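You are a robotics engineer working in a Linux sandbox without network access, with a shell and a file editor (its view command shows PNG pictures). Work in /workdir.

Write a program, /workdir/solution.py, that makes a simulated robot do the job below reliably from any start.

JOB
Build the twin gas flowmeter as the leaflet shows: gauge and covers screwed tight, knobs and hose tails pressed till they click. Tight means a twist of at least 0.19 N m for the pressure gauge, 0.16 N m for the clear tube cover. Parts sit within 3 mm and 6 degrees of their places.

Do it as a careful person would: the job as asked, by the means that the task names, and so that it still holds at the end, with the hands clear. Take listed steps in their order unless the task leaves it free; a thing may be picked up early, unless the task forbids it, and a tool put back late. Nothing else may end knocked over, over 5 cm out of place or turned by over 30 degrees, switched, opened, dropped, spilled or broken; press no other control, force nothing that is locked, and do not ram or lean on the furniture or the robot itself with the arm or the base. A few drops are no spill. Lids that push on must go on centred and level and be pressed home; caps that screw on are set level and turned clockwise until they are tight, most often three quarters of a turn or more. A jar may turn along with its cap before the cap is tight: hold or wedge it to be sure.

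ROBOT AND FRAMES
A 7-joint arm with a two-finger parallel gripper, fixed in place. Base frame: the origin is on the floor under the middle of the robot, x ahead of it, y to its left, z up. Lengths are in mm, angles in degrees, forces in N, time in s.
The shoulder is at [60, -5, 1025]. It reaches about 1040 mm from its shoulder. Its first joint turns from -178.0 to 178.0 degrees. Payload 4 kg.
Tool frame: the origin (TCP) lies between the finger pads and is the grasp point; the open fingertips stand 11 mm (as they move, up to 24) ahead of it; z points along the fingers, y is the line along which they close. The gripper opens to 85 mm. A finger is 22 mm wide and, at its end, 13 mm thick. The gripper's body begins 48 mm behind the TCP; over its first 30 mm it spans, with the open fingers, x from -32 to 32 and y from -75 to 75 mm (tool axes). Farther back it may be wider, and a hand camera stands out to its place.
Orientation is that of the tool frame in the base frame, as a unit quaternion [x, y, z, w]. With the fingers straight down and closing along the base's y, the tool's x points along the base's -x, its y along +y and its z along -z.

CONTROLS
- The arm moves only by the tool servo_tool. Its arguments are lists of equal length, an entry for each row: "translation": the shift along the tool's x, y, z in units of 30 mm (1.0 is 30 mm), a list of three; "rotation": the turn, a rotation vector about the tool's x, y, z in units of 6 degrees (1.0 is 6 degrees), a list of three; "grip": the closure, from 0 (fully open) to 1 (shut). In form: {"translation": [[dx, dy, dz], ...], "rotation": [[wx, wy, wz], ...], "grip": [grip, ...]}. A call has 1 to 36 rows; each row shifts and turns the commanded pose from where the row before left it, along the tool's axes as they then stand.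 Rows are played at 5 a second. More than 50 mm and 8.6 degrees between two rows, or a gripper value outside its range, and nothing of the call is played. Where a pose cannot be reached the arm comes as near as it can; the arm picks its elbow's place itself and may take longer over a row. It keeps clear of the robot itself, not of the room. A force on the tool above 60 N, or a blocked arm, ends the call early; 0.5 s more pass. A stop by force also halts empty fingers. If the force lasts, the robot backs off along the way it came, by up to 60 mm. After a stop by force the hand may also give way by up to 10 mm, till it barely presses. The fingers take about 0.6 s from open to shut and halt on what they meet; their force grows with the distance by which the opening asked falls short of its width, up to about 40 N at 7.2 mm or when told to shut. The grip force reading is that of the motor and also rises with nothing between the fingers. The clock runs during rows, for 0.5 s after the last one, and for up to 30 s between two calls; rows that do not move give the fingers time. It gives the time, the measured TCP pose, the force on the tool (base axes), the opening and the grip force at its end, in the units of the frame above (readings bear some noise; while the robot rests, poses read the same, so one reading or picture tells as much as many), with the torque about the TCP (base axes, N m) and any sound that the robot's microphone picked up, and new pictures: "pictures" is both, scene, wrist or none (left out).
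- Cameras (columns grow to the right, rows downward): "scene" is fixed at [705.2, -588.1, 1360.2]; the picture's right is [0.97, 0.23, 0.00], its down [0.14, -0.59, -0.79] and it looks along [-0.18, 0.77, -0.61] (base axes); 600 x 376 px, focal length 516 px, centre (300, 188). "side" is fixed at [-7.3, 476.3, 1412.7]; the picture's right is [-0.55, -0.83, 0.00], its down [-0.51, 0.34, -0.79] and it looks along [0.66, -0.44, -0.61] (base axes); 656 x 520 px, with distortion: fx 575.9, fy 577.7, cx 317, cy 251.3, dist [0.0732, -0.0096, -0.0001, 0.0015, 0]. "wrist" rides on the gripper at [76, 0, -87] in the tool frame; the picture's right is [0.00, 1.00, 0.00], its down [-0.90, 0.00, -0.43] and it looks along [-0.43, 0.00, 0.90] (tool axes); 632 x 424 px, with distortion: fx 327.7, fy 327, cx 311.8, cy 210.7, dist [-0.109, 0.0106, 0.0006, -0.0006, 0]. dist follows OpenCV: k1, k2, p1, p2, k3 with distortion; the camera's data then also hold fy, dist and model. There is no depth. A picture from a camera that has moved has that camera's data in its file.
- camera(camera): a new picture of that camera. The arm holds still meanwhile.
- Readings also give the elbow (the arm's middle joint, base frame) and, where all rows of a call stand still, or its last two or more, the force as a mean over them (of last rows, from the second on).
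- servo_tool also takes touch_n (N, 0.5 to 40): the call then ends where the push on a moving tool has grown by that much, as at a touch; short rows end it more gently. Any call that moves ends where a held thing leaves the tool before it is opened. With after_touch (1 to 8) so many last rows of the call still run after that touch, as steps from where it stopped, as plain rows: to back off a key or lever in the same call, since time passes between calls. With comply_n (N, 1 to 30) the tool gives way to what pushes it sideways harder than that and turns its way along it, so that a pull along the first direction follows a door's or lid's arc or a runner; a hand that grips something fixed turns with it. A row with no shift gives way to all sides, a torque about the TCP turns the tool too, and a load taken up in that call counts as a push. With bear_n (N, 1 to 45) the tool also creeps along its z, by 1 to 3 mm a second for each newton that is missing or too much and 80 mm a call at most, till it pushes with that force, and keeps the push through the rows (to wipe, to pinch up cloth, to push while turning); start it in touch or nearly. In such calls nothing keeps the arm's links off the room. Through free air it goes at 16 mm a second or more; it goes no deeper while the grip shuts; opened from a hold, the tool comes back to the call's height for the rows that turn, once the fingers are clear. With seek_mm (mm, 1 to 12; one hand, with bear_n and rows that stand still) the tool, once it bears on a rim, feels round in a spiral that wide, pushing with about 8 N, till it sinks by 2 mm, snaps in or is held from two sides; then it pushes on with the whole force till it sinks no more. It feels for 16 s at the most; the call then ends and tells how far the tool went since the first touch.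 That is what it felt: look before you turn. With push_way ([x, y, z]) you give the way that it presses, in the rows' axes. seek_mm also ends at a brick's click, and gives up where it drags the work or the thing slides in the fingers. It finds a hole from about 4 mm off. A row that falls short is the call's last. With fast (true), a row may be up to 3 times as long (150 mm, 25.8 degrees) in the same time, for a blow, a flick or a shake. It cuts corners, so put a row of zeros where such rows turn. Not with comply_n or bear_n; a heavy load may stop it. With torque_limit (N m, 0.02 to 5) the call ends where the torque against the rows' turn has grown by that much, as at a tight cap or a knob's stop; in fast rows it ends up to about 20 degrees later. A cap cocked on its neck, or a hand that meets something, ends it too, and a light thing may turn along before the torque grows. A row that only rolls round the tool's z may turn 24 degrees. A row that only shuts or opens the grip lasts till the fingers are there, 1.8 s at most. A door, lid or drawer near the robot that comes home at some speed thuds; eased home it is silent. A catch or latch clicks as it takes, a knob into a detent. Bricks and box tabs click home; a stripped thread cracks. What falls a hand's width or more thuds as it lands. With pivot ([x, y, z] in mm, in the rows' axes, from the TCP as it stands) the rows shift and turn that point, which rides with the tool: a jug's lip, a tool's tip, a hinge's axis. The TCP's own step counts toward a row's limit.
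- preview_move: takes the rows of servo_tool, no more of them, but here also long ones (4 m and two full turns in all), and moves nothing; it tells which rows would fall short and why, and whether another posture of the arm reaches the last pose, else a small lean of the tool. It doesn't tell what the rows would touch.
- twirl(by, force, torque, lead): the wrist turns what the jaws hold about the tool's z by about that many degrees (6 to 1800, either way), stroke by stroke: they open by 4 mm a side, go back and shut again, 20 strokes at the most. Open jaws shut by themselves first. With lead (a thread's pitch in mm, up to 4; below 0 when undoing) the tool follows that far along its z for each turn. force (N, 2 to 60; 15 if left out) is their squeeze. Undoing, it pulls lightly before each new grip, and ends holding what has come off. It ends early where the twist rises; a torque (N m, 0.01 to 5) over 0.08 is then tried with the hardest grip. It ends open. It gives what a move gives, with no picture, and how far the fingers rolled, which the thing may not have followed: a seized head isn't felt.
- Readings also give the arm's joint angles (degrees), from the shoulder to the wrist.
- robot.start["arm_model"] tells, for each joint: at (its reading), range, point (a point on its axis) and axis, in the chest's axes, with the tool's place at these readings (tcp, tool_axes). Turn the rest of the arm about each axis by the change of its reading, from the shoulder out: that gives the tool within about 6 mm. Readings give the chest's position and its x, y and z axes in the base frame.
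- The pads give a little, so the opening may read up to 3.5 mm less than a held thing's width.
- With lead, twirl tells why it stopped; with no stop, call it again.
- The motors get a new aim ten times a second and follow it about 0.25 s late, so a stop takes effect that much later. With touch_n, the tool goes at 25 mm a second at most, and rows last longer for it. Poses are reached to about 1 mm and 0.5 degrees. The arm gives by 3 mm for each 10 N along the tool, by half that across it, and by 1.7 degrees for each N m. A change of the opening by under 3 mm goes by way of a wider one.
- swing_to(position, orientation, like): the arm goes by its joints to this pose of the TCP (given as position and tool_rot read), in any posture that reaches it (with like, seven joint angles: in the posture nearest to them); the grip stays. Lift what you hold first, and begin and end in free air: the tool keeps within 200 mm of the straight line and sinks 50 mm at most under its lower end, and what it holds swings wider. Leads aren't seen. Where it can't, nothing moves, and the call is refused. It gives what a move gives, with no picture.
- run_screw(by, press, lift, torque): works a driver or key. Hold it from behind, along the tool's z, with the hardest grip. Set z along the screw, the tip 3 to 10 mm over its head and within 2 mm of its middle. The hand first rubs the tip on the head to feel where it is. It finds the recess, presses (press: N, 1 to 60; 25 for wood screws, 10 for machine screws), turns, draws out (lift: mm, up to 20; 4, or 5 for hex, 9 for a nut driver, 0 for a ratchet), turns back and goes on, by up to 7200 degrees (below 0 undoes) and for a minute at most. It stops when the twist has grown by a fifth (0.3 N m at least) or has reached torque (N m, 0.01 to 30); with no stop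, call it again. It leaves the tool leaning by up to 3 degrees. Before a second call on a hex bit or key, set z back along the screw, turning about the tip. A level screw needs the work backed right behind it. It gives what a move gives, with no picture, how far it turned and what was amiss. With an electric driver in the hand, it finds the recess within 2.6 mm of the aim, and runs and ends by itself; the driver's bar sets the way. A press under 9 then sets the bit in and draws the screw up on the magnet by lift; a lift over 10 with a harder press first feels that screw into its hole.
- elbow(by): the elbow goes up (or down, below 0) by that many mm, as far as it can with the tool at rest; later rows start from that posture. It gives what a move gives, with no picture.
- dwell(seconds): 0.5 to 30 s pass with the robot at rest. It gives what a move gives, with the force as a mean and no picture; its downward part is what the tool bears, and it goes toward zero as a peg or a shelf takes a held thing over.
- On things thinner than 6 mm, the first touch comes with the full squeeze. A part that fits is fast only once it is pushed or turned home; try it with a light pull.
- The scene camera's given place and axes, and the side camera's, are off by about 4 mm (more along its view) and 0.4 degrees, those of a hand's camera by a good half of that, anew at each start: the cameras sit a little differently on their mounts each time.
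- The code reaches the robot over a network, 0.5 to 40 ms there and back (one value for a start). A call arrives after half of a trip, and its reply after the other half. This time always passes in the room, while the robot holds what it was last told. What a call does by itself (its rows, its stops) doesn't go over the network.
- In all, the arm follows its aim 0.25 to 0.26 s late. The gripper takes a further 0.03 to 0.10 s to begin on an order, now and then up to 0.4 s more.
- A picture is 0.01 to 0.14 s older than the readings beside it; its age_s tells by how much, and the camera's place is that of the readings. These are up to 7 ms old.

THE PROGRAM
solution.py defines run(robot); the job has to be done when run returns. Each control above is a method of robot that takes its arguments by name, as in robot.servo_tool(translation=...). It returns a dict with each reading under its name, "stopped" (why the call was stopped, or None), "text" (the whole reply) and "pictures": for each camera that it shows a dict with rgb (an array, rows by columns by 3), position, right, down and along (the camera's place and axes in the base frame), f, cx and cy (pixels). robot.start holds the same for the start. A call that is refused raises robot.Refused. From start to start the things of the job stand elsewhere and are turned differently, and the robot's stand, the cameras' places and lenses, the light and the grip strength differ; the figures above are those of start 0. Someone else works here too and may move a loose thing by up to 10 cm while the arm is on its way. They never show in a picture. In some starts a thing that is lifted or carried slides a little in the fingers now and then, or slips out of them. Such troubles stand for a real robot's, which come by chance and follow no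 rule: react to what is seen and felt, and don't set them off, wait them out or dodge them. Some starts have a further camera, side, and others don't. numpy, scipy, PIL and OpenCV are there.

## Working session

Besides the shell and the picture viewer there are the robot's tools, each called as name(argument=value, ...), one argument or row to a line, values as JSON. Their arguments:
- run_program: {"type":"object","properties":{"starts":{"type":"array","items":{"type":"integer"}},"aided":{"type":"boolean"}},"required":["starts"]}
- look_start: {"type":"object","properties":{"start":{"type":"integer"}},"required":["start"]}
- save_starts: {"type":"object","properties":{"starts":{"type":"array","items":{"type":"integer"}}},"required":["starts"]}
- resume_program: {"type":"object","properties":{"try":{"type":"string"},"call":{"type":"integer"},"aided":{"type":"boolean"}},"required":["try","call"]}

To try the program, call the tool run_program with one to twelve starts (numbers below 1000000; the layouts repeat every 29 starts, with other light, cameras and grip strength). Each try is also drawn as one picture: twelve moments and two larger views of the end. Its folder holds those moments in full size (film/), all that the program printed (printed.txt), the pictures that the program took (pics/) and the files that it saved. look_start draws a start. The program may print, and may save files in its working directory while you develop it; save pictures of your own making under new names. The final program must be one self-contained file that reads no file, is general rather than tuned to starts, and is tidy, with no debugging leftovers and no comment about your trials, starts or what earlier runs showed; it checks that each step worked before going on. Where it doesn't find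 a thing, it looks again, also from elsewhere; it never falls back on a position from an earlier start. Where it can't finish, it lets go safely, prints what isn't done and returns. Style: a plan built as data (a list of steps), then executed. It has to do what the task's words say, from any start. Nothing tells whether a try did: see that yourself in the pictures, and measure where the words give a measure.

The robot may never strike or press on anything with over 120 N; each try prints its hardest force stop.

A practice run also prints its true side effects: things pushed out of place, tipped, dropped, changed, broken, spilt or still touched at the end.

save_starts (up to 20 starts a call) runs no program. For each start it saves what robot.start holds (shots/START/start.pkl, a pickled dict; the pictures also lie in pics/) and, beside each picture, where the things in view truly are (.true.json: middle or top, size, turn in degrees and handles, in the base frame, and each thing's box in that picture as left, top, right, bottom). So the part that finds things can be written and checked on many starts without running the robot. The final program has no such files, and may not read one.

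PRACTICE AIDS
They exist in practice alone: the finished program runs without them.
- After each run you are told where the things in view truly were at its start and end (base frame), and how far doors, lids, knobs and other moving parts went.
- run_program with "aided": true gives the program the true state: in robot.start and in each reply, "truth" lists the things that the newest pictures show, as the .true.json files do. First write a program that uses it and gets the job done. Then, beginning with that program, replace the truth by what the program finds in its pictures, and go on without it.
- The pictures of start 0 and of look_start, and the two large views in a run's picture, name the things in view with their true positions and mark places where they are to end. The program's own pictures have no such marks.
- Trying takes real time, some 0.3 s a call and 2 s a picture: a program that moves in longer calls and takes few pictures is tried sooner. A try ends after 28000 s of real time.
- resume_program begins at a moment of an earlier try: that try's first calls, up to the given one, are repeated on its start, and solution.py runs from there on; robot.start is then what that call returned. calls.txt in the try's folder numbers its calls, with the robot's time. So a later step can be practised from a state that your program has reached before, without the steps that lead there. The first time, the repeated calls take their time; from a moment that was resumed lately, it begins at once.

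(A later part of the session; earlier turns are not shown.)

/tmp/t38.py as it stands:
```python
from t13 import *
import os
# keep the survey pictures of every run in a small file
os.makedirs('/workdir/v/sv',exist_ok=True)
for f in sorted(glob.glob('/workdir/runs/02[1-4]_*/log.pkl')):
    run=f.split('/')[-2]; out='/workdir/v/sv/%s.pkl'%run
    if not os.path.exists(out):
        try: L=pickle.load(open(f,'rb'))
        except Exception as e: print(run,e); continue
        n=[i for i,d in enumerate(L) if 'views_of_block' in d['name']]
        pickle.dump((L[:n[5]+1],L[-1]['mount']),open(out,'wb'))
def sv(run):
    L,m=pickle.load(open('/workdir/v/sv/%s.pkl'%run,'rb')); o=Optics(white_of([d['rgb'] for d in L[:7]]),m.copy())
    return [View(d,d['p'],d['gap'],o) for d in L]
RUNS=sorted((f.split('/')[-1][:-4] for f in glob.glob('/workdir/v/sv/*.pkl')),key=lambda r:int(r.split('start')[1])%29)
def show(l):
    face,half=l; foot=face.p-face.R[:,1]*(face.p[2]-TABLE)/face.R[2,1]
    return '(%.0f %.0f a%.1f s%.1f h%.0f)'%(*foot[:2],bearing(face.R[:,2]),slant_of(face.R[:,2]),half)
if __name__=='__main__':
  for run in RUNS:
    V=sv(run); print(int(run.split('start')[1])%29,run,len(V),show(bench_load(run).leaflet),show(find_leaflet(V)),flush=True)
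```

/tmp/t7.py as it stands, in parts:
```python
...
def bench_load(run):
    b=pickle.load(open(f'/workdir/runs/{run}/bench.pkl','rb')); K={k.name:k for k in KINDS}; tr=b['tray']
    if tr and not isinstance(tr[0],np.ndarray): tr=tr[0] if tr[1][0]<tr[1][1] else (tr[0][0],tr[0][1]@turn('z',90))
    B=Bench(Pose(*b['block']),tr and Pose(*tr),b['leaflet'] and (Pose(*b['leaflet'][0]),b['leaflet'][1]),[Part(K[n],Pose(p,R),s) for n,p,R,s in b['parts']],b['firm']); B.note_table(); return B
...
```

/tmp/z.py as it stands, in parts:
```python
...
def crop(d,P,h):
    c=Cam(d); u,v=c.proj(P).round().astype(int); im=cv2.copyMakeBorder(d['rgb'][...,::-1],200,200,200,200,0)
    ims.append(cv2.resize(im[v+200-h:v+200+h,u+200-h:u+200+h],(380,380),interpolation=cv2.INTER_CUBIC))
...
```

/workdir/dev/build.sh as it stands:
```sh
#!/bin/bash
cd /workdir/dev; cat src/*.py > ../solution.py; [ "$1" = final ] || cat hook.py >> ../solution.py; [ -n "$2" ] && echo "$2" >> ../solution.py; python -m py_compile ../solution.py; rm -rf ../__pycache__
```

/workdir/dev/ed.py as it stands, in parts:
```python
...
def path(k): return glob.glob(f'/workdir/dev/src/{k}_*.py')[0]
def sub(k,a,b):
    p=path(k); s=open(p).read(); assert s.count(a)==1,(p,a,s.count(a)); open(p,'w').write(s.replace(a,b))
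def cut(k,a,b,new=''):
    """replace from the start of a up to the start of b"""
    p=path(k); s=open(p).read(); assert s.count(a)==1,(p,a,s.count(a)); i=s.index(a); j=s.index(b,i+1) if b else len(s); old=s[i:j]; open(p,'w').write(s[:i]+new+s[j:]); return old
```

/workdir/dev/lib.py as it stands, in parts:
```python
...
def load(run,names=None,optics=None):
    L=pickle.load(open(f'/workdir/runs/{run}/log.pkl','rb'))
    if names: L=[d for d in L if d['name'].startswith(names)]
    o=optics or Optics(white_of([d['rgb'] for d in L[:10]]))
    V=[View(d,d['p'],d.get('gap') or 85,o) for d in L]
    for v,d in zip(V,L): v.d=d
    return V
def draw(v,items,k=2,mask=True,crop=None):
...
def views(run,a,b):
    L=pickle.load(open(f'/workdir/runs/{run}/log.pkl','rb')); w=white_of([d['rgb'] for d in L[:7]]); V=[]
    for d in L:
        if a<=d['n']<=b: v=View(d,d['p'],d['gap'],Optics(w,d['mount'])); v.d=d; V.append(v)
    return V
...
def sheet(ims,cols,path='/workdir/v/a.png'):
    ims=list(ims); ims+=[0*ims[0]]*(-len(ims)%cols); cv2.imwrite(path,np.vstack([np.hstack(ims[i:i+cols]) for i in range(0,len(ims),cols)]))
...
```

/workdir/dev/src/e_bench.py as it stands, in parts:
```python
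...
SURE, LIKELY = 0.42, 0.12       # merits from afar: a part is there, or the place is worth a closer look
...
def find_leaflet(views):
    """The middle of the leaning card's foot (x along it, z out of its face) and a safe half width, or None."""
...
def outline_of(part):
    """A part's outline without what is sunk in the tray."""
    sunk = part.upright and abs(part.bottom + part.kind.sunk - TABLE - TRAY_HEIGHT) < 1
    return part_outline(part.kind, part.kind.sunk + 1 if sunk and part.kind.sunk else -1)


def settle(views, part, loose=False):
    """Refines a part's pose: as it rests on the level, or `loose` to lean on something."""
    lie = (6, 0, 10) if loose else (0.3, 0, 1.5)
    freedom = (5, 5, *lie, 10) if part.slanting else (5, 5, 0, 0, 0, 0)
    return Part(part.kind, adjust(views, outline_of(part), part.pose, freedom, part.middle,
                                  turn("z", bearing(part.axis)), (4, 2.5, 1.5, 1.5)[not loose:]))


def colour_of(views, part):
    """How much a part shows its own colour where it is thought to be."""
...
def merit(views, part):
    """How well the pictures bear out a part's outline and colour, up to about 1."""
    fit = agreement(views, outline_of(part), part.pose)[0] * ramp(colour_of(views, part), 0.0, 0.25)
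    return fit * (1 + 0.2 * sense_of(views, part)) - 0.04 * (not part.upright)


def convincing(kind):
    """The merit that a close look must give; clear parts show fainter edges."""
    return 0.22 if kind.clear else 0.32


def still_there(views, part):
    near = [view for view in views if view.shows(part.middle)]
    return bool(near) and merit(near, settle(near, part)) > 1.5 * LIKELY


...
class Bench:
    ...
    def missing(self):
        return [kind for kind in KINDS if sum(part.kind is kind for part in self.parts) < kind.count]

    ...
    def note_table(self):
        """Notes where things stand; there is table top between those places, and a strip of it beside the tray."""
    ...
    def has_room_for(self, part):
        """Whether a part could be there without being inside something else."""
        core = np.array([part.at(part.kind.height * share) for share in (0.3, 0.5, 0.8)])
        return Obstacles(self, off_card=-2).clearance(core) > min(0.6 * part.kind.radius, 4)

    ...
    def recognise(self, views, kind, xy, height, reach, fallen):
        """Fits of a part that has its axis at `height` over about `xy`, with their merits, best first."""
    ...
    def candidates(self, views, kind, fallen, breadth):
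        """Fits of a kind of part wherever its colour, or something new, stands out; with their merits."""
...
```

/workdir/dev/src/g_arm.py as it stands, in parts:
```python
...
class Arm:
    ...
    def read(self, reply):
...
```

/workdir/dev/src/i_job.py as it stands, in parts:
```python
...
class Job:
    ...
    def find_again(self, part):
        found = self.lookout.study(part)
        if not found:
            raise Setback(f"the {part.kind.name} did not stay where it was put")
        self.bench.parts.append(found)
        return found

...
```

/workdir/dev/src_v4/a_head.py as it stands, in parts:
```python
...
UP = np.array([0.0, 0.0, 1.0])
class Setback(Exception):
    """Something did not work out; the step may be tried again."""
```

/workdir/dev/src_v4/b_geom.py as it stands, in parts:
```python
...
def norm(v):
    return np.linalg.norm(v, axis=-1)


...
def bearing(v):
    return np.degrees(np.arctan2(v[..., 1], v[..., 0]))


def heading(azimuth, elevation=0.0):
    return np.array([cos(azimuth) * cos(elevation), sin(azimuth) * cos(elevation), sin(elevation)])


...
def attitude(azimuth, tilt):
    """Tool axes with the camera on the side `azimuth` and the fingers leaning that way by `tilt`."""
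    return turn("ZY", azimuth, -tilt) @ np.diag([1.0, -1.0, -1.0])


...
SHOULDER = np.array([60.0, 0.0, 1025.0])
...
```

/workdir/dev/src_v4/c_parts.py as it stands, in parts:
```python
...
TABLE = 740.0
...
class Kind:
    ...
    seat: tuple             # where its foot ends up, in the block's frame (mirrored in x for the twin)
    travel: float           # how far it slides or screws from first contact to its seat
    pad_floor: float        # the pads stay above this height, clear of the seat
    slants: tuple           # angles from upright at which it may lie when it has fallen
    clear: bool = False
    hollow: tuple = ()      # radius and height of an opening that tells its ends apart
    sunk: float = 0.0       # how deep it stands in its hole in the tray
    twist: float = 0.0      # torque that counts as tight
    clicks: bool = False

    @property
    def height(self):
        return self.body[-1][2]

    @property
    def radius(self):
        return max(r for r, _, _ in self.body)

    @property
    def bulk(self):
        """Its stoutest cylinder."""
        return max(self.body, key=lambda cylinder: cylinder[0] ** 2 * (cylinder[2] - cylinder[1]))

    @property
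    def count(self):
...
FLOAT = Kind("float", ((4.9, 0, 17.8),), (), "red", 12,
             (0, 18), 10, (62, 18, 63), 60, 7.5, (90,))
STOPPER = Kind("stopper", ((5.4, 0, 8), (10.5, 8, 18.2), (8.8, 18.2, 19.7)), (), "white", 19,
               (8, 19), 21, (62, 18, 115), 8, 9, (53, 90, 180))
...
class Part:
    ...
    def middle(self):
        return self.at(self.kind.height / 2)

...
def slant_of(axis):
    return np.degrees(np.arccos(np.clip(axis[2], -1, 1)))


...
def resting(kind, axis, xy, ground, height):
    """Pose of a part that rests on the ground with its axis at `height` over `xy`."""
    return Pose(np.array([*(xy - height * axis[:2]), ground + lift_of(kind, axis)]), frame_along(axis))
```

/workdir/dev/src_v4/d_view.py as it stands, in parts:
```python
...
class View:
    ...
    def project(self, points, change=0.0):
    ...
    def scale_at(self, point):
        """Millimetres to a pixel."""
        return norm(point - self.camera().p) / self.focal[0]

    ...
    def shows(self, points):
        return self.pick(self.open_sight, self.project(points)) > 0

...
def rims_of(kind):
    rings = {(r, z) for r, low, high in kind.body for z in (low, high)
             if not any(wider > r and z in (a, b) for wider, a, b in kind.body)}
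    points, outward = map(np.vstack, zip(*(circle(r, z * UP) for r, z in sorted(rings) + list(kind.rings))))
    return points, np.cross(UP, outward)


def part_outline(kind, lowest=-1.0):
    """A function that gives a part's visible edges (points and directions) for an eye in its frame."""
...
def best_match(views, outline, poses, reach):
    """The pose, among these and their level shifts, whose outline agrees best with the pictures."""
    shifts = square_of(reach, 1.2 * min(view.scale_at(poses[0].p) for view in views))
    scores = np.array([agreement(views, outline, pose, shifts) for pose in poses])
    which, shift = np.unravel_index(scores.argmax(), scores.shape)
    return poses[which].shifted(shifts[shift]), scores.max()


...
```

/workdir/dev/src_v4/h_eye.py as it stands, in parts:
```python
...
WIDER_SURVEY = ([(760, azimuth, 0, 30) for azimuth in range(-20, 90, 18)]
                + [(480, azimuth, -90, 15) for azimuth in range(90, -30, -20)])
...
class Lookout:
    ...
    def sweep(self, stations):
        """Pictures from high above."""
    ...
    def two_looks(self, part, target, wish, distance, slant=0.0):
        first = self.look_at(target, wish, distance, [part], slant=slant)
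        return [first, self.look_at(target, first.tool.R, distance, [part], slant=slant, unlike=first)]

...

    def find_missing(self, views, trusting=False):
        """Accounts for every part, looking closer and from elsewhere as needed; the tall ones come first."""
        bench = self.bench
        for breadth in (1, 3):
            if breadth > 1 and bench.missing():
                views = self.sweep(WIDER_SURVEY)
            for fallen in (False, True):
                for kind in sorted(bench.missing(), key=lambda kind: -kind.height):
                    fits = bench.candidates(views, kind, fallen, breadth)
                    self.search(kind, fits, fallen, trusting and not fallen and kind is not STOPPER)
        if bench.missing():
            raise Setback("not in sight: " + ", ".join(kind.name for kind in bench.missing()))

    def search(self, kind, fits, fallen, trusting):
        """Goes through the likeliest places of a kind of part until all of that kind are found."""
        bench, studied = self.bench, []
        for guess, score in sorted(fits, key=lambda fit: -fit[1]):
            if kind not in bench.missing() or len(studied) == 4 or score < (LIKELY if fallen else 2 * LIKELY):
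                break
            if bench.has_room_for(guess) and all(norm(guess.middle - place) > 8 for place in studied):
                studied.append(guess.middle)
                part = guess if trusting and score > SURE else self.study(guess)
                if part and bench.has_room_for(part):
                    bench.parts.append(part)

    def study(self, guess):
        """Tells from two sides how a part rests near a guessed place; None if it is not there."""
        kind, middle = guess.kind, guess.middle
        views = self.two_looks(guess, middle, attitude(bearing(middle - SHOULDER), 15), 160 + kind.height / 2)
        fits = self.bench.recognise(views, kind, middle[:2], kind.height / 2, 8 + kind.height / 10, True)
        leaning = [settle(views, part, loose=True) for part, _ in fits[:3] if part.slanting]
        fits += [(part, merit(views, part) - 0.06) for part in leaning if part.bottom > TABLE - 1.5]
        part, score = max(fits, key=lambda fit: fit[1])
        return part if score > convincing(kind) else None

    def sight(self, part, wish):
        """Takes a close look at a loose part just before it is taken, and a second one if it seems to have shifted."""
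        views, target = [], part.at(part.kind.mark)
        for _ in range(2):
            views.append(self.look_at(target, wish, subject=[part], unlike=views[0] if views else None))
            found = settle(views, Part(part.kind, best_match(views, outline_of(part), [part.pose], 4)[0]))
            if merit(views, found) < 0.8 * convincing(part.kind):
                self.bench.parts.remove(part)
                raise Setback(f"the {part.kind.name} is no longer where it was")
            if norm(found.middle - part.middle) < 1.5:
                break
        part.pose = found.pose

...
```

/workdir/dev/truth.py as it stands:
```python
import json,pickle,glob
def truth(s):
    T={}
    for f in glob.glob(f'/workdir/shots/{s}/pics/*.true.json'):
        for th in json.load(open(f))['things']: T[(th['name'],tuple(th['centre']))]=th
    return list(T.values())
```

```bash
cd /workdir/dev; ./lg 025_start12 'study|SETBACK|sight' 200 | grep float | cut -c1-170; cat > /tmp/t44.py <<'E'
from t13 import *
V=views('025_start12',0,9999); b=bench_load('025_start12'); ims=[]
W=[v for v in V if v.d['name'].endswith('study') and v.shows(np.array([436,457,745.])) and v.scale_at(np.array([436,457,745.]))<.65]
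for i in range(0,len(W)-1,2):
    vs=W[i:i+2]; T=[t for t in vs[0].d['truth'] if 'float' in t['name'] and norm(np.subtract(t['centre'],[436,457,745]))<15]
    if not T: continue
    fits,free=study(b,vs,FLOAT,np.array([436,455.])); p=fits[0][0]
    print([v.d['n'] for v in vs],T[0]['centre'],[(q.middle.round(1).tolist(),round(slant_of(q.axis)),round(bearing(q.axis)),round(float(m),2)) for q,m in fits+free],colour_of(vs,p))
    for v in vs: ims+= [crop(v,p.middle,22,240),cv2.resize(draw(v,[(outline_of(p),p.pose)],k=4,crop=(p.middle,22/v.scale_at(p.middle))),(240,240))]
sheet(ims,4)
E
python /tmp/t44.py
```

```text
 181 #90 study <float [538. 445. 749.] s0 err[-1.9 -1. -0.1] t0> => <float [539. 445. 749.] s0 err[-0.9 -1.2 -0.1] t0> m0.43 (1s)
 194 #97 study <float [543. 16. 749.] s0 err[-2.4 0.7 -0.1] t0> => <float [546. 14. 749.] s0 err[1.5 -0.5 -0.1] t0> m0.40 (1s)
 439 #228 sight <float [539. 445. 749.] s0 err[-0.5 -1. -0.1] t0> .. m0.40 (1s)
 486 #252 study <float [435. 457. 746.] s90 err[-1.6 -0.9 1.] t90> => <float [436. 458. 745.] s90 err[-0.9 0.4 -0.2] t90> m0.44 (1s)
 495 #256 sight <float [436. 458. 745.] s90 err[-1.5 0.2 -0.2] t90> .. m0.40
 530 #277 study <float [436. 455. 742.] s90 err[-0.3 -3.5 -2.6] t90> m0.37 (1s)
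 530 #277 /set_out/find_again SETBACK the float did not stay where it was put
 582 #310 study <float [434. 459. 745.] s90 err[-1.6 -0.2 -0.2] t90> => <float [436. 460. 745.] s91 err[0. 1. -0.3] t90> m0.38
[252, 274] [437.0, 458.0, 745.0] [([436.3, 458.7, 744.9], 90, -99, 0.21), ([442.7, 458.7, 748.9], 0, 0, 0.14), ([435.5, 458.4, 743.0], 86, -92, 0.24)] 1.0
[277, 307] [436.0, 459.0, 745.0] [([436.7, 459.7, 744.9], 90, -100, 0.36), ([435.9, 464.5, 748.9], 0, 0, 0.04), ([436.2, 458.8, 742.7], 86, -99, 0.46)] 1.0
[310, 440] [436.0, 459.0, 745.0] [([434.9, 458.5, 745.0], 90, -101, 0.35), ([437.8, 462.3, 748.9], 0, 0, 0.15), ([437.1, 456.4, 740.2], 95, -98, 0.55)] 1.0
[464, 488] [436.0, 459.0, 745.0] [([436.1, 458.2, 744.7], 89, -100, 0.34), ([430.7, 460.6, 748.9], 0, 0, 0.07), ([435.8, 458.1, 744.3], 87, -96, 0.35)] 1.0
```

View /workdir/v/a.png

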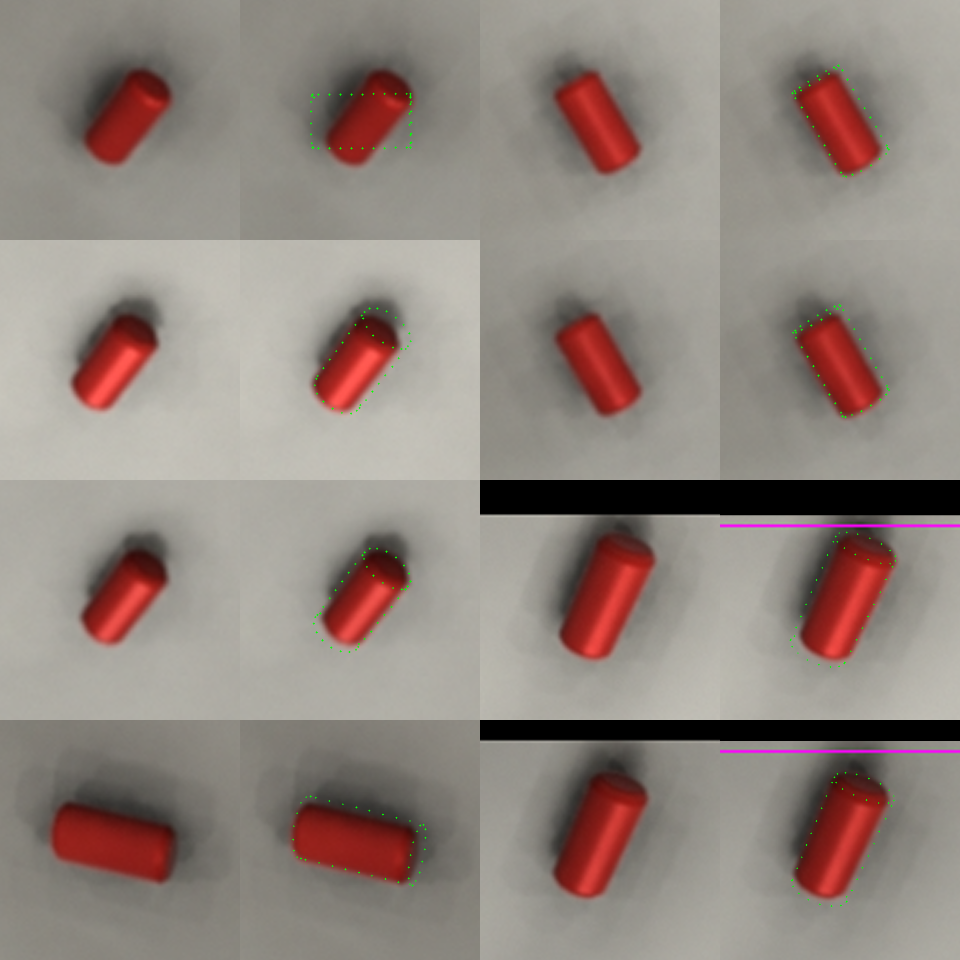

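```bash
cd /workdir/dev; cat > /tmp/t45.py <<'E'
from t13 import *
from dataclasses import replace
import os
for run in ['025_start12','025_start7','024_start209','021_start107','023_start118','023_start131','021_start92','021_start98','021_start103']:
    if not os.path.exists(f'/workdir/runs/{run}/log.pkl'): continue
    V=[v for v in views(run,0,9999) if v.d['name'].endswith(('sight','study'))]; res={}
    for v in V:
        for t in v.d['truth']:
            c=np.array(t['centre'])
            if 'float' in t['name'] and c[2]<775 and v.shows(c) and v.scale_at(c)<.6 and norm(v.project(c)-v.centre)<100 and len(res.get(t['tilt']>45,[]))<5:
                size=t['size']; row=[]
                for r,h in ((4.9,17.8),(4.7,17.6),(4.5,17.4),(4.3,17.0)):
                    k=replace(FLOAT,body=((r,0,h),)); g=c[2]-(4.9 if t['tilt']>45 else 8.9)
                    P=[resting(k,UP if t['tilt']<45 else heading(a),c[:2],g+(4.9-r),h/2) for a in (range(0,180,10) if t['tilt']>45 else [0])]
                    p=settle([v],Part(k,best_match([v],part_outline(k),P,3)[0])); row.append(merit([v],p))
                res.setdefault(t['tilt']>45,[]).append(row)
    print(run,{k:np.mean(r,0).round(2).tolist() for k,r in res.items()},size if res else '',flush=True)
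E
python /tmp/t45.py
```

```text
025_start12 {False: [0.52, 0.57, 0.62, 0.78], True: [0.4, 0.53, 0.58, 0.71]} [10.0, 10.0, 18.0]
025_start7 {False: [0.54, 0.67, 0.78, 0.78], True: [0.58, 0.68, 0.72, 0.81]} [10.0, 10.0, 18.0]
024_start209 {} 
021_start107 {False: [0.63, 0.67, 0.69, 0.77]} [10.0, 10.0, 18.0]
023_start118 {False: [0.67, 0.74, 0.8, 0.85]} [10.0, 10.0, 18.0]
023_start131 {False: [0.71, 0.78, 0.83, 0.81]} [10.0, 10.0, 18.0]
021_start92 {False: [0.41, 0.49, 0.56, 0.64]} [10.0, 10.0, 18.0]
021_start98 {False: [0.63, 0.75, 0.81, 0.77]} [10.0, 10.0, 18.0]
021_start103 {False: [0.62, 0.67, 0.72, 0.76]} [10.0, 10.0, 18.0]
```

```bash
cd /workdir/dev; grep -n 'kind.body' src/d_view.py; python - <<'E'
from ed import *
sub('c','''    clicks: bool = False

''','''    clicks: bool = False
    bleed: float = 0.0      # how much smaller it looks, since the bright table bleeds into its edge

    @property
    def looks(self):
        """Its cylinders as they appear in pictures."""
        return [(r - self.bleed, low + self.bleed, high - self.bleed) for r, low, high in self.body]

''')
sub('c','60, 7.5, (90,))','60, 7.5, (90,), bleed=0.45)')
p=path('d'); s=open(p).read(); open(p,'w').write(s.replace('kind.body','kind.looks'))
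cut('h','    def find_missing(self','    def sight(','''    def find_missing(self, views, trusting=False):
        """Accounts for every part, looking closer and from elsewhere as needed; the tall ones come first."""
        bench, doubts = self.bench, []
        for breadth in (1, 3):
            if breadth > 1 and bench.missing():
                views = self.sweep(WIDER_SURVEY)
            for fallen in (False, True):
                for kind in sorted(bench.missing(), key=lambda kind: -kind.height):
                    fits = bench.candidates(views, kind, fallen, breadth)
                    doubts += self.search(kind, fits, fallen, trusting and not fallen and kind is not STOPPER)
        for part, score in sorted(doubts, key=lambda fit: -fit[1]):
            if part.kind in bench.missing() and score > plausible(part.kind) and bench.has_room_for(part):
                bench.parts.append(part)
        if bench.missing():
            raise Setback("not in sight: " + ", ".join(kind.name for kind in bench.missing()))

    def search(self, kind, fits, fallen, trusting):
        """Goes through the likeliest places of a kind of part until all are found; gives the doubtful fits."""
        bench, studied, doubts = self.bench, [], []
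        for part, score in sorted(fits, key=lambda fit: -fit[1]):
            if kind not in bench.missing() or len(studied) == 4 or score < (LIKELY if fallen else 2 * LIKELY):
                break
            if bench.has_room_for(part) and all(norm(part.middle - place) > 8 for place in studied):
                studied.append(part.middle)
                if not (trusting and score > SURE):
                    part, score = self.study(part)
                if score > convincing(kind) and bench.has_room_for(part):
                    bench.parts.append(part)
                else:
                    doubts.append((part, score))
        return doubts

    def study(self, guess):
        """Tells from two sides how a part rests near a guessed place, and the merit of that fit."""
        kind, middle = guess.kind, guess.middle
        views = self.two_looks(guess, middle, attitude(bearing(middle - SHOULDER), 15), 160 + kind.height / 2)
        fits = self.bench.recognise(views, kind, middle[:2], kind.height / 2, 8 + kind.height / 10, True)
        leaning = [settle(views, part, loose=True) for part, _ in fits[:3] if part.slanting]
        fits += [(part, merit(views, part) - 0.06) for part in leaning if part.bottom > TABLE - 1.5]
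        return max(fits, key=lambda fit: fit[1])

''')
sub('h','if merit(views, found) < 0.8 * convincing(part.kind):','if merit(views, found) < plausible(part.kind):')
sub('e','''def still_there(''','''def plausible(kind):
    """The merit that will do where a part is expected, or when there is no better place for it."""
    return 0.78 * convincing(kind)


def still_there(''')
sub('i','''        found = self.lookout.study(part)
        if not found:
''','''        found, score = self.lookout.study(part)
        if score < convincing(part.kind):
''')
E
cat > /tmp/t46.py <<'E'
from t38 import *
from truth import truth
for run in RUNS[int(sys.argv[1])::2]:
    V=sv(run); b=bench_load(run); s=int(run.split('start')[1])%29; b.leaflet=find_leaflet(V); b.note_table()
    b.parts=[p for p in b.parts if p.kind.height>FLOAT.height]
    T=[np.array(t['centre']) for t in truth(s) if 'float' in t['name']]
    C=[x for x in sorted(b.candidates(V,FLOAT,False,1),key=lambda x:-x[1]) if b.has_room_for(x[0])][:3]
    print(s,run,[(round(float(m),2),round(float(min(norm(p.middle-t) for t in T)),1)) for p,m in C],flush=True)
E
(python /tmp/t46.py 0 > /tmp/h0.txt & python /tmp/t46.py 1 > /tmp/h1.txt; wait); cat /tmp/h0.txt /tmp/h1.txt
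```

```text
195:    rings = {(r, z) for r, low, high in kind.body for z in (low, high)
196:             if not any(wider > r and z in (a, b) for wider, a, b in kind.body)}
205:        for (radius, low, high), side in product(kind.body, (1, -1)):
214:        for cylinder in kind.body:
0 022_start116 [(0.66, 0.4), (0.66, 0.3), (0.17, 273.6)]
1 024_start204 [(0.69, 1.1), (0.6, 1.3), (0.02, 185.0)]
2 023_start118 [(0.61, 0.6), (0.55, 1.0)]
2 024_start205 [(0.67, 0.7), (0.6, 0.7)]
3 022_start119 [(0.67, 0.9), (0.62, 0.5), (0.01, 235.3)]
4 021_start91 [(0.68, 0.5), (0.66, 0.6), (0.03, 166.7)]
5 021_start92 [(0.53, 1.1), (0.34, 1.3), (0.11, 29.4)]
6 024_start209 [(0.65, 0.7), (0.6, 1.1), (0.06, 212.8)]
7 024_start210 [(0.56, 0.9), (0.52, 0.8), (0.01, 502.5)]
8 024_start211 [(0.68, 0.4), (0.65, 0.7), (0.01, 355.1)]
9 024_start212 [(0.52, 0.5), (0.5, 0.5), (0.13, 185.9)]
10 021_start97 [(0.64, 0.7), (0.54, 1.4), (0.06, 116.8)]
11 024_start214 [(0.65, 0.9), (0.59, 0.6), (0.07, 145.4)]
12 022_start128 [(0.57, 0.3), (0.49, 1.5), (0.04, 398.1)]
13 023_start129 [(0.65, 0.3), (0.64, 0.4), (0.06, 353.7)]
15 023_start131 [(0.67, 0.3), (0.61, 0.3), (0.05, 114.4)]
16 021_start103 [(0.52, 1.1), (0.5, 0.7), (0.12, 253.3)]
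18 021_start105 [(0.58, 1.0), (0.56, 0.7), (0.07, 176.7)]
21 023_start137 [(0.56, 0.8), (0.55, 1.0), (0.05, 394.2)]
25 021_start112 [(0.67, 0.5), (0.62, 1.0), (0.04, 176.7)]
0 024_start203 [(0.66, 0.2), (0.65, 0.7), (0.16, 273.8)]
1 021_start88 [(0.65, 0.6), (0.64, 0.7), (0.0, 183.5)]
2 022_start118 [(0.62, 0.5), (0.58, 0.8), (0.02, 108.6)]
3 024_start206 [(0.69, 0.9), (0.61, 0.5), (0.0, 525.8)]
3 023_start119 [(0.67, 0.9), (0.61, 0.7), (0.04, 248.2)]
4 024_start207 [(0.67, 0.7), (0.62, 1.0), (0.0, 379.2)]
5 024_start208 [(0.63, 0.1), (0.36, 0.7), (0.14, 29.6)]
7 021_start94 [(0.6, 1.2), (0.55, 0.5), (0.06, 499.0)]
8 022_start124 [(0.59, 0.2), (0.55, 1.2), (0.01, 346.9)]
8 023_start124 [(0.56, 0.5), (0.55, 1.3), (-0.0, 349.7)]
9 021_start96 [(0.61, 0.5), (0.55, 0.1), (0.03, 142.9)]
10 024_start213 [(0.64, 0.8), (0.54, 1.4), (0.06, 115.8)]
11 021_start98 [(0.61, 0.6), (0.54, 1.3), (0.01, 388.9)]
13 022_start129 [(0.65, 0.1), (0.59, 0.4), (0.04, 470.4)]
14 021_start101 [(0.67, 0.7), (0.61, 1.0), (0.1, 31.5)]
15 022_start131 [(0.68, 0.4), (0.61, 0.3), (0.04, 224.0)]
17 022_start133 [(0.65, 0.9), (0.41, 0.4)]
20 021_start107 [(0.72, 0.2), (0.61, 0.7), (0.01, 290.6)]
23 023_start139 [(0.66, 0.9), (0.62, 0.9), (0.04, 395.3)]
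26 023_start142 [(0.63, 0.2), (0.52, 0.4), (0.16, 236.2)]
```

```bash
cd /workdir/dev; ./build.sh dev; awk 'length>120{print FILENAME": "FNR": "length": "$0}' src/*.py
```

```text
(no output)
```

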